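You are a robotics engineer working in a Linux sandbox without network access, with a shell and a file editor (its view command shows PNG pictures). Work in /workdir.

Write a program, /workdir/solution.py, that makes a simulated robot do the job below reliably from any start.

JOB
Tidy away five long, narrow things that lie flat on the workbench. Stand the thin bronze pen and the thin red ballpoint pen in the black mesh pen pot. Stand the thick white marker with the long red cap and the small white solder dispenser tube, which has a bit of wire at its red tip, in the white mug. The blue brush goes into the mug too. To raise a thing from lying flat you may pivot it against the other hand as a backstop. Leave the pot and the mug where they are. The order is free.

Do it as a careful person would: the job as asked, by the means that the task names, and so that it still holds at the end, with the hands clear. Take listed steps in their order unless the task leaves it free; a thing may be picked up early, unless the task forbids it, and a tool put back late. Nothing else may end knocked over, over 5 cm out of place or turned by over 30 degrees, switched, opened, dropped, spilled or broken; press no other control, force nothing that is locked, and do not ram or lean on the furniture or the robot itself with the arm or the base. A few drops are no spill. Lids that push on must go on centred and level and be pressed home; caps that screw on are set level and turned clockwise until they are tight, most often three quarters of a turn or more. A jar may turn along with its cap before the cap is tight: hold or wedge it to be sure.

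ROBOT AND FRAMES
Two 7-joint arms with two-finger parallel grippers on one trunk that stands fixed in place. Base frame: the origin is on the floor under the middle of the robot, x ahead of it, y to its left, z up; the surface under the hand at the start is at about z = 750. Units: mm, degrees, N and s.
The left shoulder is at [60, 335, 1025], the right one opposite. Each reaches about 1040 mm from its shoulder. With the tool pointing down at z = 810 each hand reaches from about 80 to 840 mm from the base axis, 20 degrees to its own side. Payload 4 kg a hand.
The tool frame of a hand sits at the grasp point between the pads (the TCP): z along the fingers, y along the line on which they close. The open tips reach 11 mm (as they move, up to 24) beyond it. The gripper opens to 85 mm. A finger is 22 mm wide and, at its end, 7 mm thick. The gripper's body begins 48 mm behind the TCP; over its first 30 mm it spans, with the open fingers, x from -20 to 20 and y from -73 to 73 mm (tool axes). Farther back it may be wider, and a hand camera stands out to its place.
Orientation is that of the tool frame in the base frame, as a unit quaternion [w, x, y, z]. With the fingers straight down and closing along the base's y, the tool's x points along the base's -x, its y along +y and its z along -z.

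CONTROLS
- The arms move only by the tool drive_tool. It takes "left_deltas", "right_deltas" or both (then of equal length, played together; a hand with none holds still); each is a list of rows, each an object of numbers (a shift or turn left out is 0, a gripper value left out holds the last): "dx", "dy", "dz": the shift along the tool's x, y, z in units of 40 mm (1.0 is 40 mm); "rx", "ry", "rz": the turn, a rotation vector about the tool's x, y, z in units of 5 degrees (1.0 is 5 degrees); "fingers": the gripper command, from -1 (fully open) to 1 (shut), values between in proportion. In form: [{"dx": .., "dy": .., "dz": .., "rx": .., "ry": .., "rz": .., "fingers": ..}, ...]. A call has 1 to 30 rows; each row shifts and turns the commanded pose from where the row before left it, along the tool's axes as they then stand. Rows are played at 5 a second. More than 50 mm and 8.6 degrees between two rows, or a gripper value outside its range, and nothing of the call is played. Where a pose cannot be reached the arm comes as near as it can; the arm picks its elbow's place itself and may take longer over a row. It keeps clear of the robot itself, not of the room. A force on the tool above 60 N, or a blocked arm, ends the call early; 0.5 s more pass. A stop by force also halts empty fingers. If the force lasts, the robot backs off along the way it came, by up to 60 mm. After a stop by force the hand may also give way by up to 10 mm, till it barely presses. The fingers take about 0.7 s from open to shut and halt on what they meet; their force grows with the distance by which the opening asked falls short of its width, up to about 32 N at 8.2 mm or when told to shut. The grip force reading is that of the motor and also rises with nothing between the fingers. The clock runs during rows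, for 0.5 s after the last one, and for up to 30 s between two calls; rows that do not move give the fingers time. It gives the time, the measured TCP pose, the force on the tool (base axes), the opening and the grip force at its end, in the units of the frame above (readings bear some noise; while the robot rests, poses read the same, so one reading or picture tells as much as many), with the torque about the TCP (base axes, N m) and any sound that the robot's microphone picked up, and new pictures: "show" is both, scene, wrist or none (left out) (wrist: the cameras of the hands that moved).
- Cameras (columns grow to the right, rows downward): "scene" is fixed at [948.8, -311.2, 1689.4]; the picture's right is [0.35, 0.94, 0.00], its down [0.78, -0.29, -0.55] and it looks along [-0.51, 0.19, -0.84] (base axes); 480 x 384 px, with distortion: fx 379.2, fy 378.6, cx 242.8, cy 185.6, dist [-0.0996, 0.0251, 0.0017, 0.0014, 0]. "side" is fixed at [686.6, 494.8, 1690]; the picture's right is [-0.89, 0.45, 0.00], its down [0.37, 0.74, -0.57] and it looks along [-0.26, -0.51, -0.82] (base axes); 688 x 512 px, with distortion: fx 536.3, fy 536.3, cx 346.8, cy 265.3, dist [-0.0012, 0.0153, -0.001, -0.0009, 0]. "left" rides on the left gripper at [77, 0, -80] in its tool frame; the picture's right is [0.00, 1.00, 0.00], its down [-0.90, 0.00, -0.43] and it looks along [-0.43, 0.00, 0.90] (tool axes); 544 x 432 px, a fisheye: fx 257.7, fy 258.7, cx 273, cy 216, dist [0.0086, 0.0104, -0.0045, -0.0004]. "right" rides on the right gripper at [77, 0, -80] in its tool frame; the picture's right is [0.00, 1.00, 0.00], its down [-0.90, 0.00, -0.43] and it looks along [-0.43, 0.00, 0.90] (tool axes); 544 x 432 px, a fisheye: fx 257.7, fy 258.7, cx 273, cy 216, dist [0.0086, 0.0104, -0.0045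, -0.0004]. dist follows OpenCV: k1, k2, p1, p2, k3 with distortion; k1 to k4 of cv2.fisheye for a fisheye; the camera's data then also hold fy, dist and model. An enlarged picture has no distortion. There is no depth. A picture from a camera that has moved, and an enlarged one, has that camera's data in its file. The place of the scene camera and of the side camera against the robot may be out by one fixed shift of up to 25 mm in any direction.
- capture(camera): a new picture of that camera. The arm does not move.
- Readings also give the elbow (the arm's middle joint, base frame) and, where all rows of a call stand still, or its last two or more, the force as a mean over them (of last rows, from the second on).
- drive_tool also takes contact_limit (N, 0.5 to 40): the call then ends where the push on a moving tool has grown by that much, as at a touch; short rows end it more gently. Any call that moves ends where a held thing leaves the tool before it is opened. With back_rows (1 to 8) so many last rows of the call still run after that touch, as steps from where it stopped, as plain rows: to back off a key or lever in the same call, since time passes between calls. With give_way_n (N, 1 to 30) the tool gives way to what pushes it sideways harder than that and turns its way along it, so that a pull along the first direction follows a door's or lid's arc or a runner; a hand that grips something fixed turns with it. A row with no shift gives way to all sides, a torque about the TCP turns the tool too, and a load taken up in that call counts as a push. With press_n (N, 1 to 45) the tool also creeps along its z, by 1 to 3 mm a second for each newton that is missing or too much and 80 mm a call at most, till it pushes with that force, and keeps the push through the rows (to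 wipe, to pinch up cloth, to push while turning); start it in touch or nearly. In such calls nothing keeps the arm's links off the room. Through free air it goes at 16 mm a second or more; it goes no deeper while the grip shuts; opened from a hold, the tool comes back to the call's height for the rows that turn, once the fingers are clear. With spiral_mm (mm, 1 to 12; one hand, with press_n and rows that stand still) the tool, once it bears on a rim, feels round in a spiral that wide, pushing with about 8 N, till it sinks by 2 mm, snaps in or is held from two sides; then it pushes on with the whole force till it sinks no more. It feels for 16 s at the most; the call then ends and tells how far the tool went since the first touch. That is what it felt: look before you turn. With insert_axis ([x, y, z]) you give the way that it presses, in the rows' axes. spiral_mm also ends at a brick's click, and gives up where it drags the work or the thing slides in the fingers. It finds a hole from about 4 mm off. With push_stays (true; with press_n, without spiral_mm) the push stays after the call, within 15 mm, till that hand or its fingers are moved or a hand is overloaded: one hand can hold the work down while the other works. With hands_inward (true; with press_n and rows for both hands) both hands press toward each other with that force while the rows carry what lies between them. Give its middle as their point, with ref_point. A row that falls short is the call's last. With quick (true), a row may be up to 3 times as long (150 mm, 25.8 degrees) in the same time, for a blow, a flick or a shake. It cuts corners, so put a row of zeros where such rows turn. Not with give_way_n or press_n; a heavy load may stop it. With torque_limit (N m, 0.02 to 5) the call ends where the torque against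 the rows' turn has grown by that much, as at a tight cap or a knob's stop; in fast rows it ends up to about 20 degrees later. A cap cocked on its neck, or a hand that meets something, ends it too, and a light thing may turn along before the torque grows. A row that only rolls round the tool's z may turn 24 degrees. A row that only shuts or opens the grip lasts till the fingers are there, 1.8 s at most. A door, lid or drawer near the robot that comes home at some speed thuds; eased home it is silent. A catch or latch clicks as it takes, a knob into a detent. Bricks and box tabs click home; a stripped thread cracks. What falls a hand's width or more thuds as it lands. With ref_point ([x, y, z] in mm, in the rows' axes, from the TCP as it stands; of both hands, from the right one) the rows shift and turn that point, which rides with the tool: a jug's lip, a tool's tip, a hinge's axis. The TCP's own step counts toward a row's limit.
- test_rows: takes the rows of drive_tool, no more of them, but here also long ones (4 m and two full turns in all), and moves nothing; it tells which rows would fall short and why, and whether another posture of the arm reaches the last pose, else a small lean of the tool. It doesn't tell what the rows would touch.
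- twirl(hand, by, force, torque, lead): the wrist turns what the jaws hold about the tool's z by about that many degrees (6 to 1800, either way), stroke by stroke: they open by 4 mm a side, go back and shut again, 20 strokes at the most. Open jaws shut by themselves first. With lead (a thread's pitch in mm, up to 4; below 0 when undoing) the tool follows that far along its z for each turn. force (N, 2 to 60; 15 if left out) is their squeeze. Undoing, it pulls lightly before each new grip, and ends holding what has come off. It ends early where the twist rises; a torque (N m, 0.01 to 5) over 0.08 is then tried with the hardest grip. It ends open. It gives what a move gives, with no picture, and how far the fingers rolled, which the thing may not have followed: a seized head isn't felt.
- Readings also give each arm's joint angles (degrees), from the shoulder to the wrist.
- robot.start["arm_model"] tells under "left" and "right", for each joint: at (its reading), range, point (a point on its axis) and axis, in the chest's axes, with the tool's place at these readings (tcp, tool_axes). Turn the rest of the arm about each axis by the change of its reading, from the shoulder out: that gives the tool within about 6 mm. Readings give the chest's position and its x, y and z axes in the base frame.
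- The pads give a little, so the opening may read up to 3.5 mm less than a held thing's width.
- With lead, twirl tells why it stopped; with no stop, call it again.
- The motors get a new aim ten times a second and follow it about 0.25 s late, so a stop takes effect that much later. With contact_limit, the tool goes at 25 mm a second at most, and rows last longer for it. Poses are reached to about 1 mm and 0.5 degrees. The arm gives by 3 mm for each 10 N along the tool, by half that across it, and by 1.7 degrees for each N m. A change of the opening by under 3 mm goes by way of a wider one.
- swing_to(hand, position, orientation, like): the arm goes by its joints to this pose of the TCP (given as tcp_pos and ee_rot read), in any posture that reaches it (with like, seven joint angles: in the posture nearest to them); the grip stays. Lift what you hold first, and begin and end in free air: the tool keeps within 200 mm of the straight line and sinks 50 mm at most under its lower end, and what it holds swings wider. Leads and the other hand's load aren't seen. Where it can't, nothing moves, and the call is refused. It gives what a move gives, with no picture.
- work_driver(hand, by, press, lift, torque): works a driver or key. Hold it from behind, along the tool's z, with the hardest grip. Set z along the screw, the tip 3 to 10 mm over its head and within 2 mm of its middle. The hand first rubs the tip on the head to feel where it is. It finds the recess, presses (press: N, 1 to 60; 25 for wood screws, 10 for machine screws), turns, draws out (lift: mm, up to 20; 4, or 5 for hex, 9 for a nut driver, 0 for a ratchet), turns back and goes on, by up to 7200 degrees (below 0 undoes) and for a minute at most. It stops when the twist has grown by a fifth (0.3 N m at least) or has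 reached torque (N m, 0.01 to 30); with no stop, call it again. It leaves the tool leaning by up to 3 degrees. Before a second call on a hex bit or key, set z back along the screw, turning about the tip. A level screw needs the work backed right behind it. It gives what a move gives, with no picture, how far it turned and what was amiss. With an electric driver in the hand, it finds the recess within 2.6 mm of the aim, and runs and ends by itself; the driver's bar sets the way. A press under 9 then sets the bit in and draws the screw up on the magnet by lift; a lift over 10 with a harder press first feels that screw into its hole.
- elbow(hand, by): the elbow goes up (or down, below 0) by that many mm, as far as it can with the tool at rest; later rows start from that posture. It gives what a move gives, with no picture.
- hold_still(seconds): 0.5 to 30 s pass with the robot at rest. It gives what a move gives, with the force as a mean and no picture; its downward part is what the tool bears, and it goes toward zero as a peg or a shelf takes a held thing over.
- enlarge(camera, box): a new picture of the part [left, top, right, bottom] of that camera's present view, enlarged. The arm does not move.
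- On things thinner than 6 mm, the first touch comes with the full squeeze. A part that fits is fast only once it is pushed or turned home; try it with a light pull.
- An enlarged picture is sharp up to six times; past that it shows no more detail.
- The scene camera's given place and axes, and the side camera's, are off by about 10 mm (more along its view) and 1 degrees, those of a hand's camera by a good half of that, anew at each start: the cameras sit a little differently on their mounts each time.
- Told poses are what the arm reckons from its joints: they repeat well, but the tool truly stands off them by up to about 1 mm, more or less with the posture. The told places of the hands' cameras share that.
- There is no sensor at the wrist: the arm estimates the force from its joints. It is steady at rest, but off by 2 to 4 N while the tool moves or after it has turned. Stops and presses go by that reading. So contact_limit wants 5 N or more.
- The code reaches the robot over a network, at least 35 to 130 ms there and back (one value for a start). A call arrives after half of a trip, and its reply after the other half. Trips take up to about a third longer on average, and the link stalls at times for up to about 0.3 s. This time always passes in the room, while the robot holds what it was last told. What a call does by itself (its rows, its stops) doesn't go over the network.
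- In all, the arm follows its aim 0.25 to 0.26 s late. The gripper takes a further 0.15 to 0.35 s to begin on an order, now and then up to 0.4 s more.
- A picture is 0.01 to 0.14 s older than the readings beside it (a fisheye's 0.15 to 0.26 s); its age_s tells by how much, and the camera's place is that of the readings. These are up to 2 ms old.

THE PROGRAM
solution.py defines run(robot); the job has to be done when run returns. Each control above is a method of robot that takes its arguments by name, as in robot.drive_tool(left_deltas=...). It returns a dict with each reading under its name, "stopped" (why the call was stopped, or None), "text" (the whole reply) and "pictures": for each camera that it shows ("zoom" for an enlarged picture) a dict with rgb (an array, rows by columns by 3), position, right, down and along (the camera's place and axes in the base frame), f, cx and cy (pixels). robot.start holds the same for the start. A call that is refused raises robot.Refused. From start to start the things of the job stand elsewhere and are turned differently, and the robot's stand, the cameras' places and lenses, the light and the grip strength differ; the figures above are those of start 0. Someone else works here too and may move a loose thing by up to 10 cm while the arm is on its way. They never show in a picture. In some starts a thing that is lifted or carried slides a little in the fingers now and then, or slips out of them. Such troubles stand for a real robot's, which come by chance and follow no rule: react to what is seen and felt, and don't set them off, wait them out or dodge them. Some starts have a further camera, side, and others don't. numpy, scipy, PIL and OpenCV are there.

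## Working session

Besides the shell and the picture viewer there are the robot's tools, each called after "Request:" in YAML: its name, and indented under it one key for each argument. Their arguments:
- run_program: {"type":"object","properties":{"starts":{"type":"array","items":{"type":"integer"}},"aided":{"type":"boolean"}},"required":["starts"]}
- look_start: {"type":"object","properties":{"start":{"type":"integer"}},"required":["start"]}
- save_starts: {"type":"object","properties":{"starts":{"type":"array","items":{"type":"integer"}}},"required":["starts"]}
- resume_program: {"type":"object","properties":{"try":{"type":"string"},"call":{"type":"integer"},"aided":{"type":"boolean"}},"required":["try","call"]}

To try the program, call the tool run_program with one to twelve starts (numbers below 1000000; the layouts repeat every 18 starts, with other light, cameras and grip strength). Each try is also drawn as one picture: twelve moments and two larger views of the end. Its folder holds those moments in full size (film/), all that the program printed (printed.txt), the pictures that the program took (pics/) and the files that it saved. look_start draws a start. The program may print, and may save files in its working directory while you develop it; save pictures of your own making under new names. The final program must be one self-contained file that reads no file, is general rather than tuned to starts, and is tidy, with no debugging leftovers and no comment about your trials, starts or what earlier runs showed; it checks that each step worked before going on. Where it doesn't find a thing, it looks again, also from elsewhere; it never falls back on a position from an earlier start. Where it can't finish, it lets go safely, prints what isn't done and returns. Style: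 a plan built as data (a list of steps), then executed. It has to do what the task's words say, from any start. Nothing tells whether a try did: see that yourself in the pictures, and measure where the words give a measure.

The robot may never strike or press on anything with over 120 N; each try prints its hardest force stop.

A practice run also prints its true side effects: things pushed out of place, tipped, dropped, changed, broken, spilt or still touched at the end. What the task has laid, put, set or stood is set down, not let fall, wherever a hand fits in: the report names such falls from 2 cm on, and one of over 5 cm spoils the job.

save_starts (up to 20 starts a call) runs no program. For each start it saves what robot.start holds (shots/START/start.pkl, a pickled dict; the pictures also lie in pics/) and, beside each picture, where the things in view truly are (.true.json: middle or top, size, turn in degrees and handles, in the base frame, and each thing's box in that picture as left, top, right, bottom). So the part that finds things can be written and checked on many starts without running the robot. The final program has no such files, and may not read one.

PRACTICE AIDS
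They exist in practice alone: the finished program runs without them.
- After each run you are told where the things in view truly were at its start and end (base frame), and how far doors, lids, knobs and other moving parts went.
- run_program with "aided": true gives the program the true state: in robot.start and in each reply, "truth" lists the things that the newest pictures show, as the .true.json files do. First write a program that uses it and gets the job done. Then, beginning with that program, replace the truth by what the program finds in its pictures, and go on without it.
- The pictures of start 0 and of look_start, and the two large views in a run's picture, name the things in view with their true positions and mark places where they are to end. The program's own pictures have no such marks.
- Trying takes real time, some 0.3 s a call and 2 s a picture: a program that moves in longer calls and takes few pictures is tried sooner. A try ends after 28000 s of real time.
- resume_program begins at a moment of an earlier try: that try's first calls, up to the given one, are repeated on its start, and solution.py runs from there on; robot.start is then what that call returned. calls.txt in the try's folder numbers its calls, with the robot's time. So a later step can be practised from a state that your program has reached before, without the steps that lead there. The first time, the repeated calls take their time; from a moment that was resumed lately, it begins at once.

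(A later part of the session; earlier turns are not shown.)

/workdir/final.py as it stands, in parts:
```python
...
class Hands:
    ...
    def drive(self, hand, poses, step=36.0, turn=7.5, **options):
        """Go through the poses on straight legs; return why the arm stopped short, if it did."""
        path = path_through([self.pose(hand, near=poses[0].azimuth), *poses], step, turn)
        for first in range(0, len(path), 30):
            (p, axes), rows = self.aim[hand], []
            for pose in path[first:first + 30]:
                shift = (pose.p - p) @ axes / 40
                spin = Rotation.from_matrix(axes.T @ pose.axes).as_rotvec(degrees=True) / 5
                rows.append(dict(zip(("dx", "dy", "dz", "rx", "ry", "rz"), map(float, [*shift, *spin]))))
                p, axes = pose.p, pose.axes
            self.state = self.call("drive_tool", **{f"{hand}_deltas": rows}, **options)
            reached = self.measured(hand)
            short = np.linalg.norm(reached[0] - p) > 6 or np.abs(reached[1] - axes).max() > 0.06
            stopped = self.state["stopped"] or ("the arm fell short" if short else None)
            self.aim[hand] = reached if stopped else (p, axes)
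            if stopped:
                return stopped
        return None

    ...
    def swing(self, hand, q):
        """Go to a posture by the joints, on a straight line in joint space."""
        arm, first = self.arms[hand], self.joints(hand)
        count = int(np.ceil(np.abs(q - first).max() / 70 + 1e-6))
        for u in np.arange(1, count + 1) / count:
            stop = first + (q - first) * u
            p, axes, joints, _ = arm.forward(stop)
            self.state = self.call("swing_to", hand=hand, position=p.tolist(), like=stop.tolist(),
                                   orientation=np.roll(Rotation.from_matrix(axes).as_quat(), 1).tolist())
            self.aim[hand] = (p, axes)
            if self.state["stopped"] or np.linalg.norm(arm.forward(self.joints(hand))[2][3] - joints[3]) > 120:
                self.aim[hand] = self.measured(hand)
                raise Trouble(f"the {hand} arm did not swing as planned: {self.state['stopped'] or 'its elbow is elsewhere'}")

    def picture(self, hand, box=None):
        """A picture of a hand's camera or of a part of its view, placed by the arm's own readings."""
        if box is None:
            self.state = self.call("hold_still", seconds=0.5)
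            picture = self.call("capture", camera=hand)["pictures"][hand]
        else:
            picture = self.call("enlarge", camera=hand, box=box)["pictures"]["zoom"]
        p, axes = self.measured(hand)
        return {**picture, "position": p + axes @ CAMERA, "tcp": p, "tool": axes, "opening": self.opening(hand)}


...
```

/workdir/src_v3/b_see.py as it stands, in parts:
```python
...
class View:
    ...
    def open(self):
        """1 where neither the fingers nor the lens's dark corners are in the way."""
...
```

```bash
cd /workdir && ls runs/021_start133/film && awk '{printf "%s:%s:%s  ", $1,$2,$4}' runs/021_start133/calls.txt | sed 's/drive_tool/D/g; s/hold_still/h/g; s/capture/c/g; s/enlarge/e/g; s/swing_to/S/g' | fold -w 220 | sed -n 12,40p
```

```text
00_0s.png
01_37s.png
02_92s.png
03_140s.png
04_178s.png
05_254s.png
06_321s.png
07_448s.png
08_560s.png
09_771s.png
10_902s.png
11_1017s.png
7:D  199:380.0:S  200:383.1:S  201:384.5:D  202:385.6:h  203:385.7:c  204:387.2:D  205:389.5:S  206:390.6:h  207:390.6:c  208:392.9:S  209:394.3:D  210:395.4:h  211:395.5:c  212:399.4:D  213:400.5:h  214:400.6:c  215:401
.5:D  216:403.1:D  217:404.5:D  218:405.4:D  219:408.1:D  220:409.3:D  221:410.7:D  222:412.1:D  223:415.4:S  224:418.7:S  225:420.3:D  226:421.4:h  227:421.5:c  228:423.8:S  229:424.9:h  230:425.0:c  231:427.9:S  232:43
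0.8:S  233:431.9:h  234:432.0:c  235:433.9:S  236:435.0:h  237:435.1:c  238:438.2:S  239:441.8:S  240:444.7:S  241:447.6:S  242:450.9:S  243:451.9:h  244:452.0:c  245:454.9:S  246:455.9:h  247:456.0:c  248:459.9:S  249:4
61.0:h  250:461.1:c  251:474.2:S  252:477.8:S  253:479.3:D  254:481.9:S  255:484.4:S  256:487.0:S  257:489.5:S  258:490.9:D  259:492.0:h  260:492.0:c  261:493.5:D  262:495.6:S  263:496.7:h  264:496.8:c  265:499.1:S  266:
500.4:D  267:501.5:h  268:501.6:c  269:505.5:D  270:506.6:h  271:506.7:c  272:507.6:D  273:509.2:D  274:510.5:D  275:511.5:D  276:513.9:D  277:516.3:D  278:518.7:D  279:520.0:D  280:521.2:D  281:522.3:D  282:524.0:D  283
:526.5:S  284:529.1:S  285:530.5:D  286:531.5:h  287:531.6:c  288:535.5:D  289:536.6:h  290:536.7:c  291:537.6:D  292:539.2:D  293:540.6:D  294:541.6:h  295:541.7:c  296:543.0:D  297:546.8:D  298:549.8:D  299:550.9:h  30
0:551.0:c  301:553.1:D  302:559.7:D  303:561.2:D  304:563.8:D  305:564.9:h  306:564.9:c  307:569.2:S  308:570.3:h  309:570.4:c  310:570.4:e  311:571.9:S  312:573.0:h  313:573.0:c  314:573.1:e  315:574.5:S  316:575.6:h  3
17:575.7:c  318:575.7:e  319:587.8:S  320:590.9:S  321:594.1:S  322:597.2:S  323:598.8:D  324:602.5:S  325:605.1:S  326:606.6:D  327:607.7:h  328:607.8:c  329:611.7:D  330:612.8:h  331:612.9:c  332:613.8:D  333:615.4:D  
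334:616.8:D  335:617.9:D  336:620.7:D  337:624.1:D  338:628.9:D  339:630.1:D  340:631.3:D  341:633.1:D  342:635.0:D  343:638.9:S  344:642.8:S  345:646.8:S  346:648.1:D  347:649.2:h  348:649.3:c  349:650.9:D  350:653.7:S 
 351:654.8:h  352:654.9:c  353:657.8:S  354:659.2:D  355:660.4:h  356:660.5:c  357:664.4:D  358:665.5:h  359:665.6:c  360:666.5:D  361:668.0:D  362:669.2:D  363:670.3:h  364:670.4:c  365:671.6:D  366:674.2:D  367:676.2:D
  368:678.6:D  369:679.7:h  370:679.8:c  371:681.4:D  372:687.3:D  373:688.4:D  374:690.8:D  375:693.8:D  376:694.9:h  377:695.0:c  378:697.2:D  379:703.5:D  380:704.7:D  381:707.1:D  382:710.1:D  383:710.8:D  384:712.8:
D  385:713.8:D  386:716.0:D  387:718.1:D  388:719.5:D  389:724.3:D  390:725.4:D  391:726.6:D  392:728.1:D  393:731.1:S  394:732.5:D  395:733.6:h  396:733.7:c  397:736.5:S  398:737.5:h  399:737.6:c  400:741.5:S  401:742.7
:h  402:742.8:c  403:746.2:S  404:749.8:S  405:752.7:S  406:755.6:S  407:758.8:S  408:760.3:D  409:761.4:h  410:761.6:c  411:763.9:S  412:765.0:h  413:765.0:c  414:768.0:S  415:771.0:S  416:772.1:h  417:772.1:c  418:774.
1:S  419:775.2:h  420:775.2:c  421:782.6:S  422:783.7:h  423:783.8:c  424:786.5:S  425:789.2:S  426:790.3:h  427:790.4:c  428:794.6:S  429:795.6:h  430:795.7:c  431:799.3:S  432:802.9:S  433:806.3:S  434:809.6:S  435:810
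.7:h  436:810.7:c  437:813.7:S  438:816.6:S  439:817.7:h  440:817.8:c  441:820.5:S  442:821.5:h  443:821.6:c  444:831.5:S  445:832.6:h  446:832.6:c  447:832.7:e  448:834.8:S  449:835.9:h  450:836.0:c  451:836.1:e  452:83
7.4:S  453:838.5:h  454:838.6:c  455:838.7:e  456:850.2:S  457:851.2:h  458:851.3:c  459:851.4:e  460:852.7:S  461:853.8:h  462:853.9:c  463:854.0:e  464:855.5:S  465:856.6:h  466:856.7:c  467:856.8:e  468:865.2:S  469:8
66.3:h  470:866.3:c  471:866.4:e  472:867.7:S  473:868.8:h  474:868.9:c  475:869.0:e  476:870.4:S  477:871.4:h  478:871.5:c  479:871.6:e  480:878.6:S  481:882.3:S  482:883.4:h  483:883.5:c  484:886.6:S  485:887.7:h  486:
887.8:c  487:891.5:S  488:892.6:h  489:892.6:c  490:896.2:S  491:899.1:S  492:902.0:S  493:905.6:S  494:908.7:S  495:909.8:h  496:910.0:c  497:912.2:S  498:913.3:h  499:913.4:c  500:916.3:S  501:919.3:S  502:920.4:h  503
:920.5:c  504:922.5:S  505:923.6:h  506:923.7:c  507:934.3:S  508:935.4:h  509:935.4:c  510:938.2:S  511:940.8:S  512:941.9:h  513:942.0:c  514:946.2:S  515:947.3:h  516:947.4:c  517:950.9:S  518:954.5:S  519:957.5:S  52
0:960.3:S  521:963.6:S  522:964.7:h  523:964.8:c  524:967.9:S  525:970.8:S  526:971.9:h  527:971.9:c  528:974.6:S  529:975.7:h  530:975.8:c  531:990.0:S  532:991.1:h  533:991.1:c  534:991.2:e  535:993.5:S  536:994.5:h  5
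37:994.6:c  538:994.7:e  539:996.1:S  540:997.2:h  541:997.2:c  542:997.3:e  543:1013.0:S  544:1017.1:S  
```

```bash
cd /workdir && cat mont.py && ls runs/021_start133/pics | head -12 && cat runs/021_start133/pics/$(ls runs/021_start133/pics | grep json | sed -n 3p) && python - <<'E'
import json,glob,os
for f in sorted(glob.glob('runs/021_start133/pics/*.json')):
    d=json.load(open(f))
    print(os.path.basename(f)[:-5], [round(x) for x in d['position']], end=' | ')
E
```

```text
import sys,cv2,numpy as np
def mont(files,cols,out,scale=1.0):
    ims=[cv2.imread(f) for f in files]
    h=max(i.shape[0] for i in ims);w=max(i.shape[1] for i in ims)
    rows=(len(ims)+cols-1)//cols
    M=np.zeros((rows*h,cols*w,3),np.uint8)
    for k,i in enumerate(ims):
        M[k//cols*h:k//cols*h+i.shape[0],k%cols*w:k%cols*w+i.shape[1]]=i
    if scale!=1: M=cv2.resize(M,None,fx=scale,fy=scale,interpolation=cv2.INTER_CUBIC if scale>1 else cv2.INTER_AREA)
    cv2.imwrite(out,M)
if __name__=='__main__':
    mont(sys.argv[4:],int(sys.argv[2]),sys.argv[1],float(sys.argv[3]))
000_left.json
000_left.png
000_right.json
000_right.png
000_scene.json
000_scene.png
000_side.json
000_side.png
006_right.json
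006_right.png
010_right.json
010_right.png
{"position": [943.2, 528.5, 1651.6], "right": [-0.7125, 0.7017, 0.0], "down": [0.5443, 0.5527, -0.631], "along": [-0.4428, -0.4496, -0.7758], "f": 359.2, "cx": 242.8, "cy": 185.6, "fy": 358.6, "dist": [-0.0996, 0.0251, 0.0017, 0.0014, 0], "model": "radial", "age_s": 0.119}000_left [329, 218, 1174] | 000_right [374, -91, 1175] | 000_scene [943, 528, 1652] | 000_side [926, 1182, 2173] | 006_right [400, -107, 1123] | 010_right [639, -366, 1135] | 014_right [614, -120, 1128] | 022_left [382, 126, 1121] | 026_left [448, 402, 1114] | 031_left [646, 416, 1116] | 034_left [629, 99, 1126] | 044_left [465, 140, 994] | 048_left [465, 140, 917] | 053_left [465, 140, 889] | 061_left [524, 19, 1029] | 068_left [534, 35, 1026] | 072_left [514, -78, 1071] | 073_zoom [514, -78, 1071] | 076_left [447, -39, 1072] | 077_zoom [447, -39, 1072] | 081_left [447, -117, 1072] | 082_zoom [447, -117, 1072] | 092_left [401, 328, 991] | 096_left [401, 328, 914] | 101_left [402, 327, 885] | 107_left [370, -111, 1045] | 110_left [370, -111, 1051] | 117_left [350, -116, 1044] | 120_left [513, -77, 1072] | 121_zoom [513, -77, 1072] | 125_left [446, -39, 1071] | 126_zoom [446, -39, 1071] | 129_left [446, -117, 1072] | 130_zoom [446, -117, 1072] | 136_left [549, 516, 994] | 139_left [548, 518, 916] | 145_left [547, 518, 889] | 152_left [416, 45, 1052] | 160_left [411, 69, 1042] | 164_left [515, -77, 1071] | 165_zoom [515, -77, 1071] | 169_left [448, -38, 1072] | 170_zoom [448, -38, 1072] | 173_left [448, -116, 1072] | 174_zoom [448, -116, 1072] | 184_right [295, 52, 993] | 189_right [467, -78, 1071] | 193_right [295, 52, 993] | 196_right [295, 53, 917] | 203_right [400, -107, 1123] | 206_right [639, -364, 1134] | 209_right [613, -120, 1128] | 218_left [382, 125, 1121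] | 221_left [447, 402, 1114] | 226_left [645, 416, 1116] | 229_left [629, 99, 1126] | 236_left [360, 263, 962] | 240_left [391, 58, 1071] | 244_left [361, 262, 962] | 248_left [362, 262, 885] | 261_left [382, 125, 1121] | 265_left [448, 402, 1114] | 269_left [645, 415, 1117] | 272_left [628, 100, 1126] | 280_right [400, -108, 1124] | 283_right [639, -366, 1134] | 286_right [614, -120, 1129] | 297_left [460, 241, 962] | 301_left [392, 58, 1071] | 306_left [459, 241, 962] | 309_left [460, 241, 885] | 326_left [443, 289, 991] | 329_left [442, 289, 914] | 334_left [442, 289, 885] | 339_left [457, 169, 1041] | 346_left [468, 189, 1033] | 349_left [436, 58, 1071] | 350_zoom [436, 58, 1071] | 353_left [369, 96, 1072] | 354_zoom [369, 96, 1072] | 357_left [369, 19, 1072] | 358_zoom [369, 19, 1072] | 369_right [722, -369, 962] | 372_right [721, -369, 885] | 390_right [663, -78, 994] | 394_right [468, -77, 1072] | 399_right [664, -79, 994] | 402_right [668, -77, 917] | 407_right [664, -80, 889] | 413_right [498, 32, 1029] | 421_right [445, -24, 1034] | 441_right [400, -108, 1124] | 444_right [639, -365, 1134] | 447_right [613, -120, 1129] | 455_left [382, 126, 1122] | 458_left [448, 402, 1114] | 463_left [646, 415, 1116] | 466_left [628, 99, 1126] | 469_left [452, 369, 1126] | 473_left [553, 203, 1122] | 476_left [434, 130, 1129] | 482_right [454, -329, 1124] | 487_right [618, -345, 1126] | 490_right [432, -30, 1128] | 493_right [436, 57, 1071] | 494_zoom [436, 57, 1071] | 497_right [369, 96, 1071] | 498_zoom [369, 96, 1071] | 501_right [369, 18, 1072] | 502_zoom [369, 18, 1072] | 505_right [513, -77, 1072] | 506_zoom [513, -77, 1072] | 509_right [446, -38, 1072] | 510_zoom [446, -38, 1072] | 514_right [446, -116, 1072] | 515_zoom [446, -116, 1072] | 518_right [436, 58, 1072] | 519_zoom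 [436, 58, 1072] | 522_right [368, 96, 1071] | 523_zoom [368, 96, 1071] | 526_right [368, 18, 1071] | 527_zoom [368, 18, 1071] | 531_right [400, -108, 1123] | 534_right [639, -365, 1134] | 537_right [614, -120, 1129] | 545_left [382, 126, 1121] | 548_left [448, 402, 1115] | 552_left [645, 416, 1116] | 555_left [629, 100, 1126] | 558_left [451, 369, 1126] | 562_left [554, 203, 1122] | 565_left [434, 130, 1129] | 573_right [453, -328, 1124] | 577_right [618, -344, 1126] | 580_right [432, -30, 1129] | 583_right [436, 58, 1072] | 584_zoom [436, 58, 1072] | 587_right [368, 97, 1072] | 588_zoom [368, 97, 1072] | 591_right [369, 19, 1072] | 592_zoom [369, 19, 1072] | 
```

```bash
cd /workdir && python -c "
from PIL import Image
im=Image.open('runs/021_start133/film/11_1017s.png'); print(im.size)
" && python mont.py v/a.png 3 1 runs/021_start133/film/0[6-9]*.png runs/021_start133/film/1*.png
```

```text
(640, 400)
```

View /workdir/v/a.png

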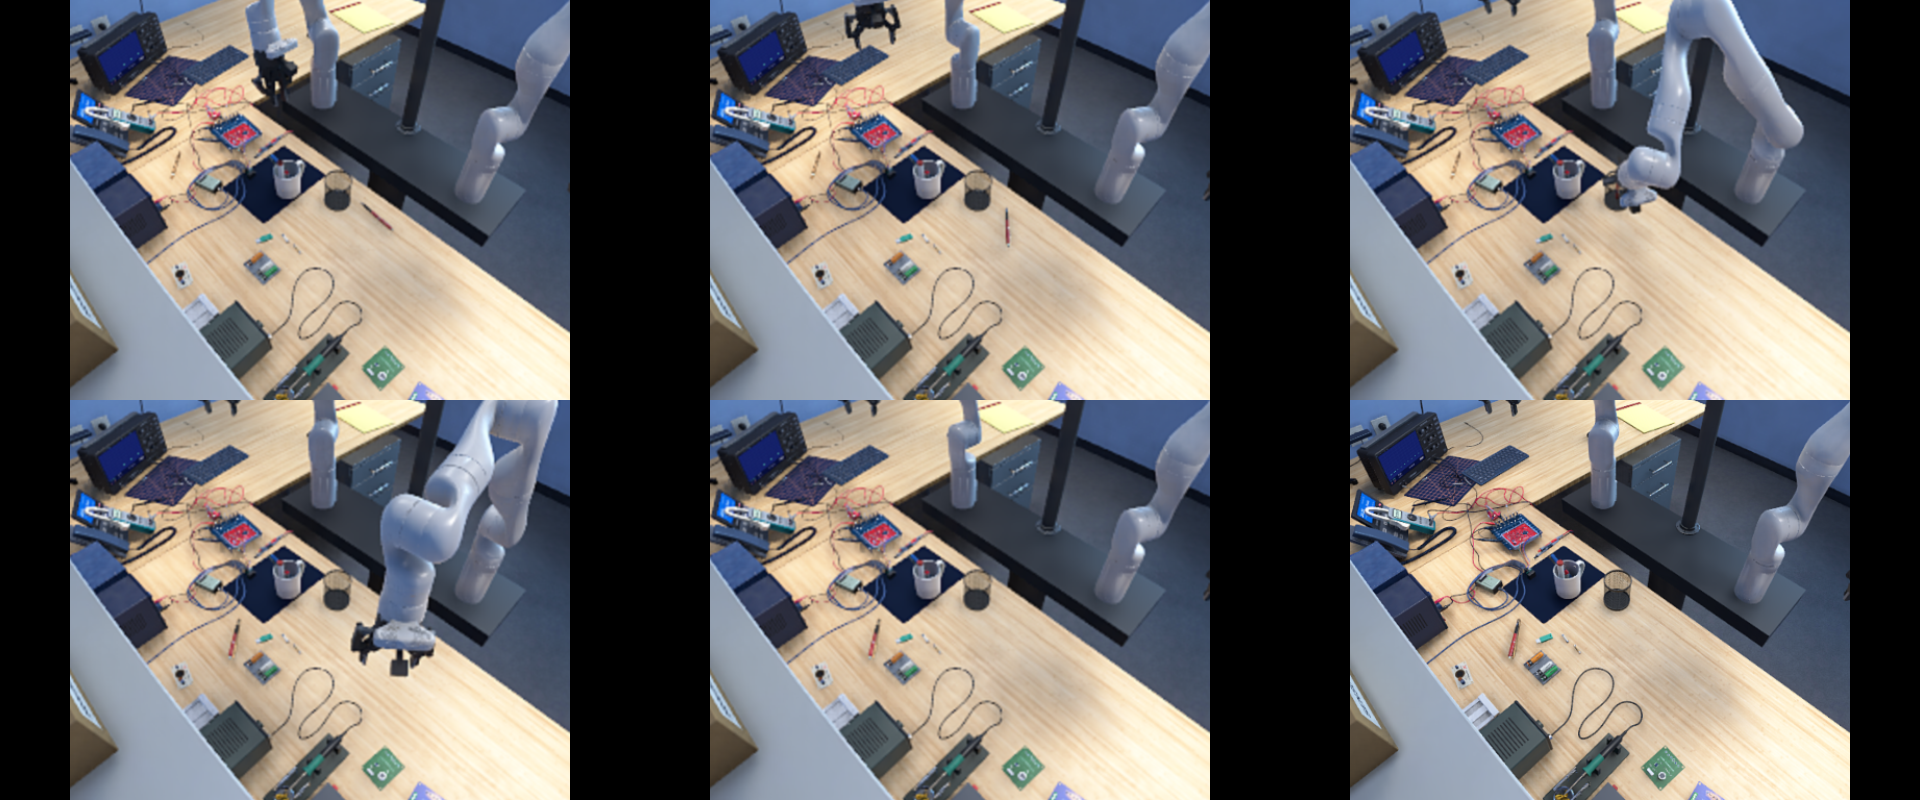

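```bash
cd /workdir && P=runs/021_start133/pics && python mont.py v/b.png 3 1 $P/326_left.png $P/329_left.png $P/334_left.png $P/339_left.png $P/346_left.png $P/349_left.png $P/350_zoom.png $P/354_zoom.png $P/358_zoom.png && python mont.py v/c.png 3 1 $P/369_right.png $P/372_right.png $P/390_right.png $P/394_right.png $P/399_right.png $P/402_right.png $P/407_right.png $P/413_right.png $P/421_right.png
```

```text
(no output)
```

View /workdir/v/b.png

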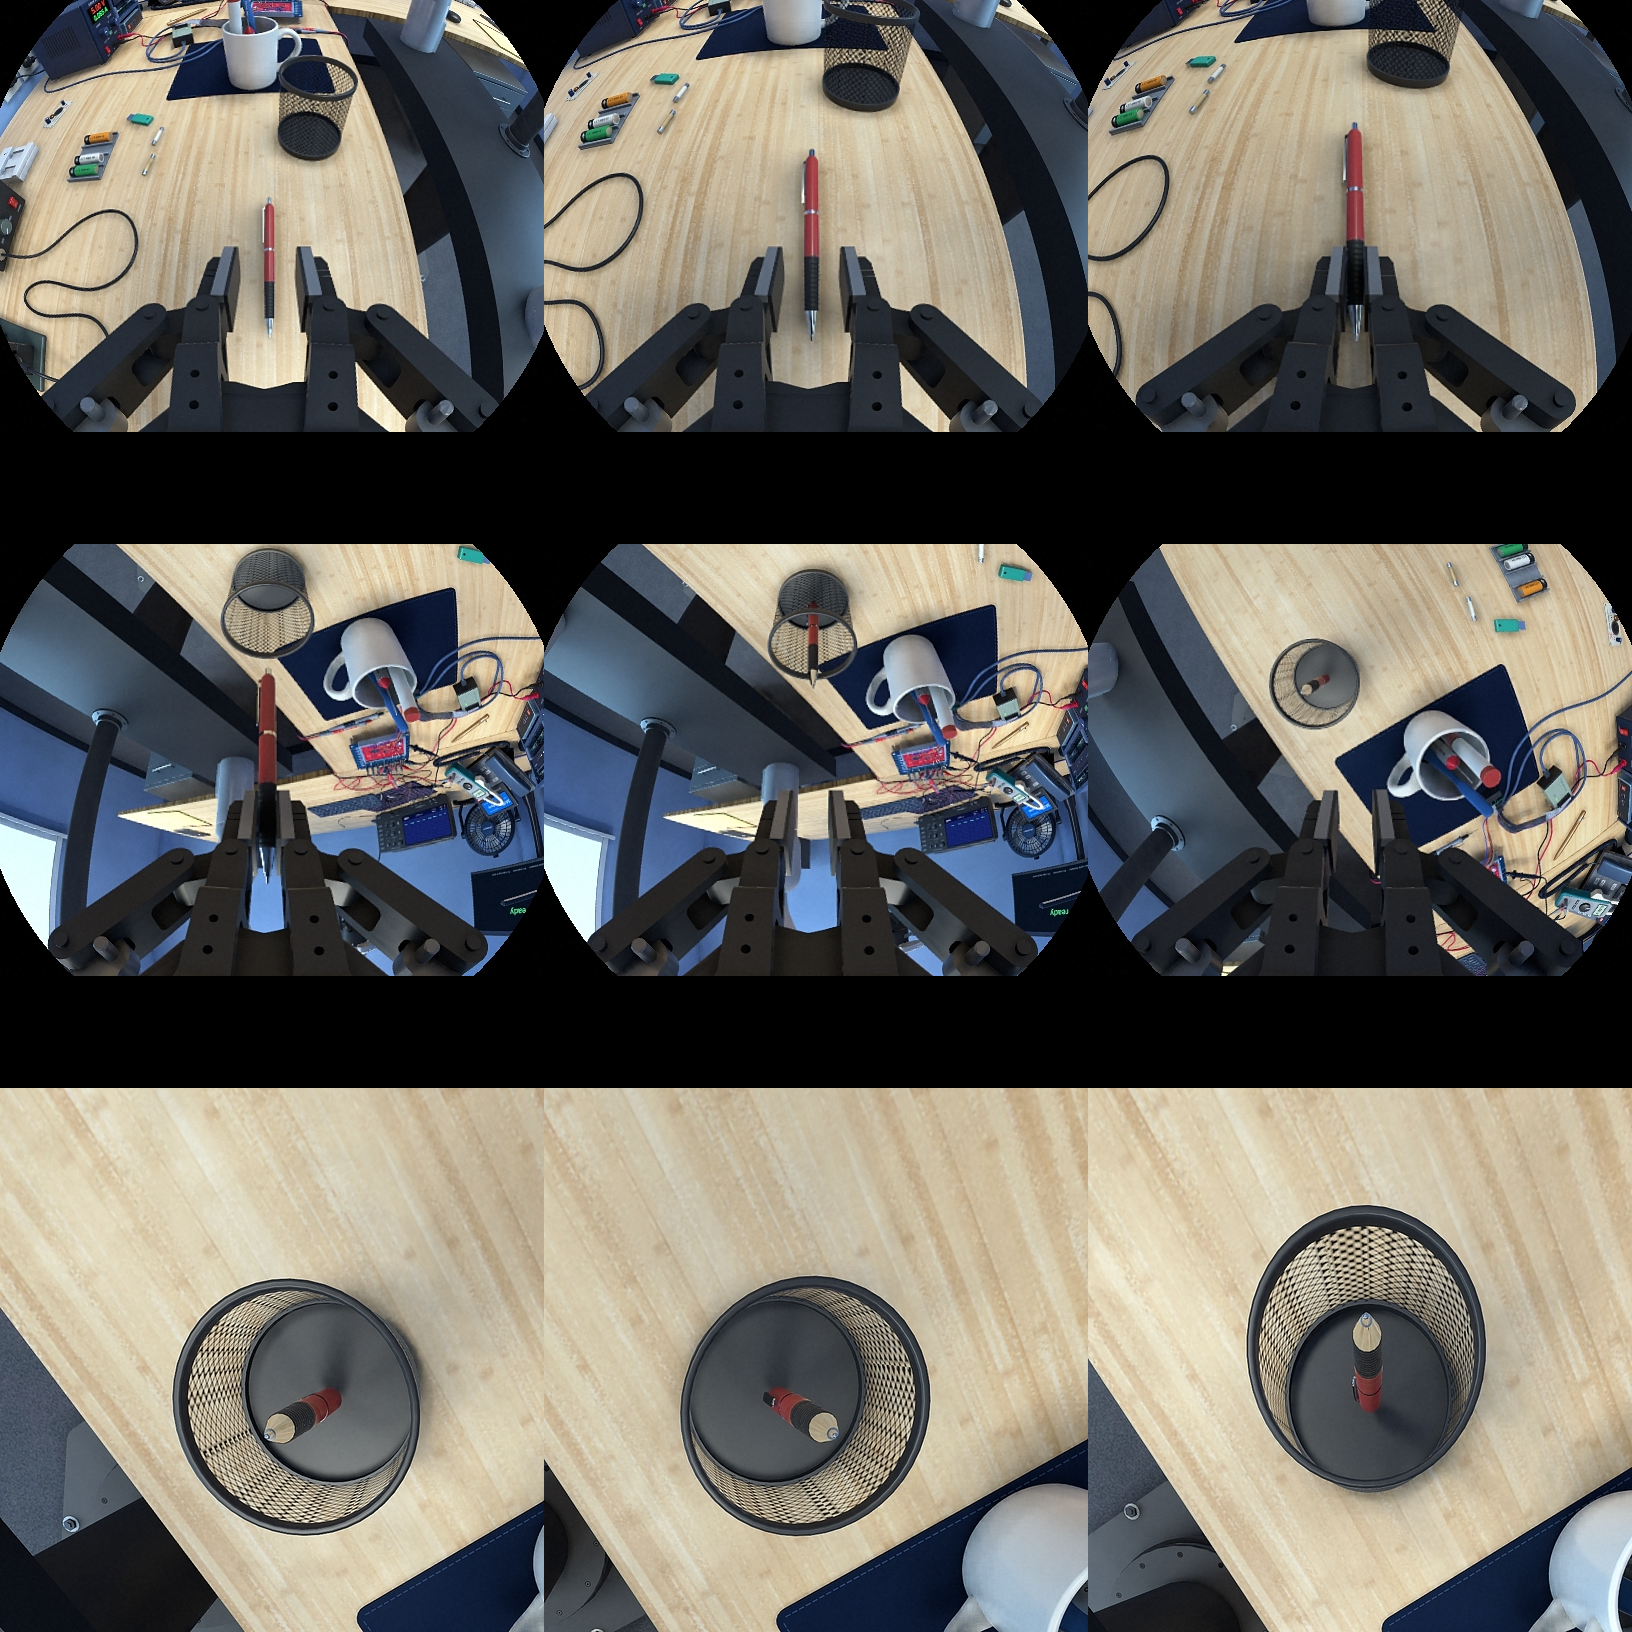

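View /workdir/v/c.png

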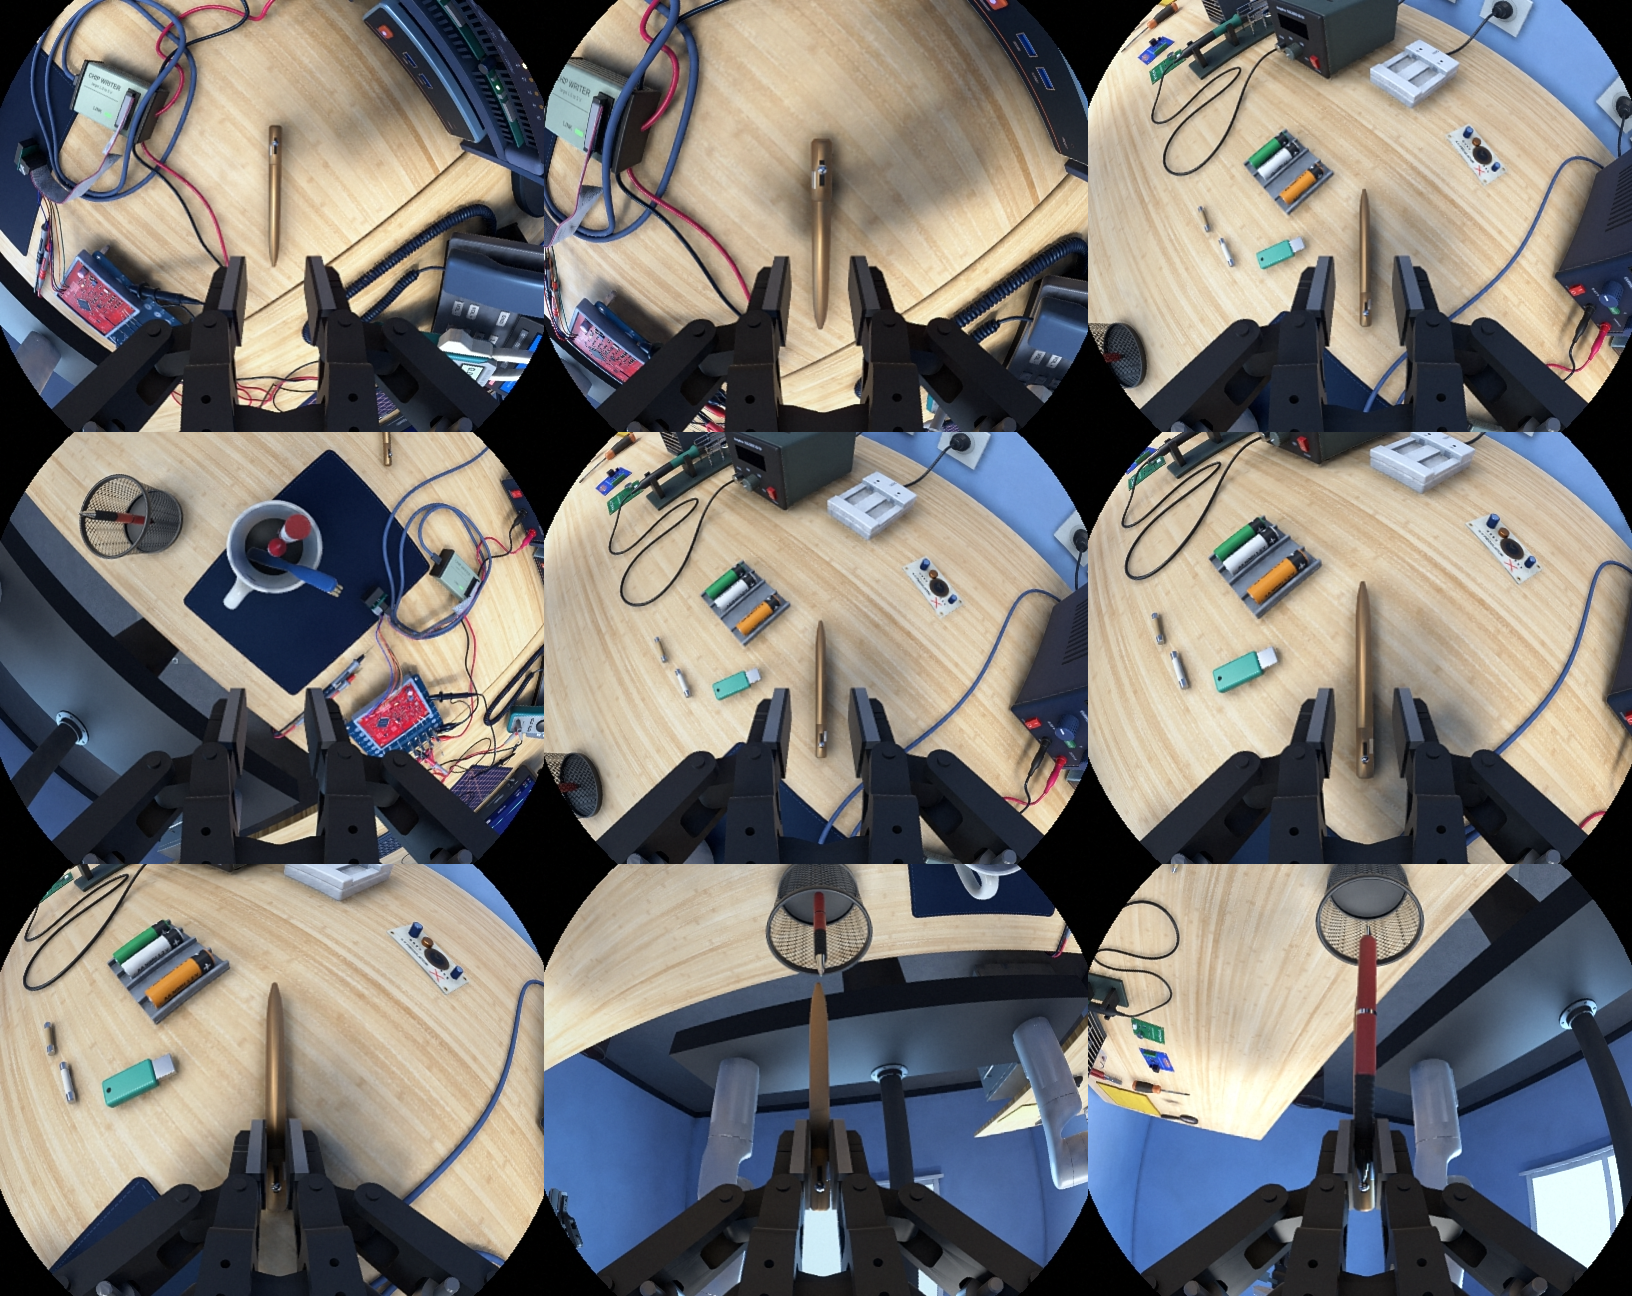

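```bash
cd /workdir && cat dev/lib.py && cat build.sh && cat runs/021_start133/pics/413_right.json && echo && cat runs/021_start133/pics/350_zoom.json && ls dev
```

```text
import pickle,sys,glob,time,os,json
for f in ('src/a_head.py','src/b_arm.py','src/b_see.py','src/c_world.py','src/d_plan.py','src/e_hands.py','src/f_job.py','dev/truthworld.py'): exec(compile(open(f).read(),f,'exec'))
np.set_printoptions(suppress=True,precision=1,linewidth=190)
def logs(pat):
    for f in sorted(glob.glob(pat+'/log.pkl'),key=lambda f:(f[:8],int(f.split('start')[1].split('/')[0].split('_')[0]))):
        L=pickle.load(open(f,'rb'))
        if 'aim' in L[0]:
            M=pickle.load(open(f.replace('log.pkl','mount.pkl'),'rb')); L=[e for e in L if e['cam'] in SIDE]
            for e in L:
                st=e['state']; cam=e['cam']; p,R=np.array(st[cam+'_tcp_pos']),Rotation.from_quat(np.roll(st[cam+'_ee_rot'],-1)).as_matrix()
                e['pic'].update(position=p+R@CAMERA,tcp=p,tool=R,opening=st[cam+'_opening']); e['tag']={'survey':'tour'}.get(e['tag'],e['tag'])
        else:
            M={e['cam']:e['mount'] for e in L if e['mount'] is not None}
        for e in L: e['view']=View(e['pic'],M.get(e['cam'],np.zeros(6)))
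        yield f[5:-8],L
class TW:
    def __init__(s,T): s.cups={};s.things={};s.inside={}; from_truth(s,T)
def err(t,u): d=t.centre-u.centre; return np.array([d@u.axis,d@np.cross(UP,u.axis),wrap(azimuth_of(t.axis)-azimuth_of(u.axis))]).round(1)
def strip(v,t,k=2):
    side=unit(np.cross(t.axis,t.centre-v.position)); U,V=np.meshgrid(np.arange(-85,85,1/k),np.arange(-20,20,1/k))
    return v.sample(v.rgb,t.at(U)+V[...,None]*side)[...,::-1].copy()
def label(im,s): cv2.putText(im,s,(2,11),0,.42,(0,0,0),3); cv2.putText(im,s,(2,11),0,.42,(0,255,255),1); return im
def grid(ims,cols,out='v/a.png'):
    ims=ims+[ims[0]*0]*(-len(ims)%cols); cv2.imwrite(out,np.vstack([np.hstack(ims[i:i+cols]) for i in range(0,len(ims),cols)]))
def world_of(L,n=6):
    S=[e for e in L if e['tag']=='tour'][:n]; T=sum((e['truth'] for e in S),[]); w=World(); from_truth(w,T); w.handles={'mug':[t['yaw'] for t in T if t['name']=='mug'][0]}
    w.chart([e['view'] for e in S]); return w
ST=pickle.load(open('shots/0/start.pkl','rb'))
def world_at(L,i):
    """the job's own world at log entry i"""
    e=L[i]; w=World(); T=[j for j in range(i) if L[j]['tag']=='tour']; last=[T[-1]]
    while last[0]-1 in T: last.insert(0,last[0]-1)
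    nxt=L[last[-1]+1]
    w.cups=dict(nxt['cups']); w.things={k:Thing(KINDS[k],*v) for k,v in nxt['things'].items()}; w.inside=dict(nxt['inside'])
    V=[L[j]['view'] for j in last]; w.handles={c:find_handle(V,c,w.cups[c]) for c in w.cups}; w.chart(V)
    w.cups=dict(e['cups']); w.things={k:Thing(KINDS[k],*v) for k,v in e['things'].items()}; w.inside=dict(e['inside'])
    return w
def pose_of(e):
    p,A=e['pic']['tcp'],e['pic']['tool']; az=azimuth_of(A[:,1])+90
    return Pose(p,wrap(az),np.degrees(np.arctan2(A[:,2]@heading(az),-A[2,2])))
def hold_of(e): c,a,pl,top=e['hold']; return Hold(e['cam'],Thing(KINDS[e['name']],c,a),pl,top)
def arms_of(name):
    st=pickle.load(open('shots/%d/start.pkl'%(int(name.split('start')[1].split('_')[0])%18),'rb')); return {h:Arm(st,h) for h in SIDE}
def final_views(d,opening=85):
    """views of a run without log: number -> picture"""
    out={}; cam=None
    for f in sorted(glob.glob(d+'/pics/*.json')):
        n,c=os.path.basename(f)[:-5].split('_'); n=int(n)
        if n==0 or 'true' in c: continue
        pic=json.load(open(f)); pic['rgb']=cv2.imread(f[:-4]+'png')[...,::-1].copy(); pic['position']=np.array(pic['position'])
        if c!='zoom':
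            cam=c; r,dn,al=[np.array(pic[k]) for k in('right','down','along')]
            tool=np.column_stack([-0.902*dn-0.431*al,r,-0.431*dn+0.902*al]); tcp=pic['position']-tool@CAMERA
        pic.update(tool=tool,tcp=tcp,opening=opening,cam=cam,zoom=c=='zoom'); out[n]=pic
    return out
#!/bin/bash
cd /workdir; cat src/a_head.py src/b_arm.py src/b_see.py src/c_world.py src/d_plan.py src/e_hands.py src/f_job.py > final.py
if [ "$1" = final ]; then cp final.py solution.py; else cat final.py dev/wrap.py $2 > solution.py; fi
python -c "import ast;ast.parse(open('solution.py').read())"
{"position": [497.9, 32.3, 1029.3], "right": [-0.2591, -0.9659, 0.0058], "down": [-0.4308, 0.121, 0.8942], "along": [-0.8644, 0.2292, -0.4475], "f": 257.7, "cx": 273.0, "cy": 216.0, "fy": 258.7, "dist": [0.0086, 0.0104, -0.0045, -0.0004], "model": "fisheye", "age_s": 0.188}
{"position": [436.4, 57.9, 1071.3], "right": [0.8642, -0.5032, -0.0012], "down": [-0.465, -0.7996, 0.3799], "along": [-0.1921, -0.3277, -0.925], "f": 652.7, "cx": 423.1, "cy": 524.7, "age_s": 0.166}base.py
brief.sh
cal0.py
cal1.py
camgeo.py
col0.py
col1.py
drop.py
e1.py
e2.py
e3.py
e4.py
e5.py
e6.py
e7.py
job_aided.py
kin.py
lib.py
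mon.sh
solve.py
stale.py
sub.py
surveyonly.py
t20.py
t21.py
t22.py
t23.py
t24.py
t25.py
t26.py
t27.py
t28.py
t29.py
t30.py
t31.py
t32.py
t33.py
t34.py
t35.py
t36.py
t37.py
t38.py
t39.py
t40.py
t41.py
t42.py
t43.py
t44.py
t50.py
t51.py
t52.py
t53.py
t54.py
t55.py
t56.py
t57.py
t58.py
truthworld.py
wrap.py
```

```bash
cd /workdir && P=runs/021_start133/pics && python - <<'E'
import cv2,numpy as np
P='runs/021_start133/pics/'
ims=[]
for n in ('444_right','447_right','466_left','487_right'):
    ims.append(cv2.imread(P+n+'.png'))
cv2.imwrite('v/a.png',cv2.resize(np.vstack([np.hstack(ims[:2]),np.hstack(ims[2:])]),None,fx=1.4,fy=1.4,interpolation=cv2.INTER_CUBIC))
E
```

```text
(no output)
```

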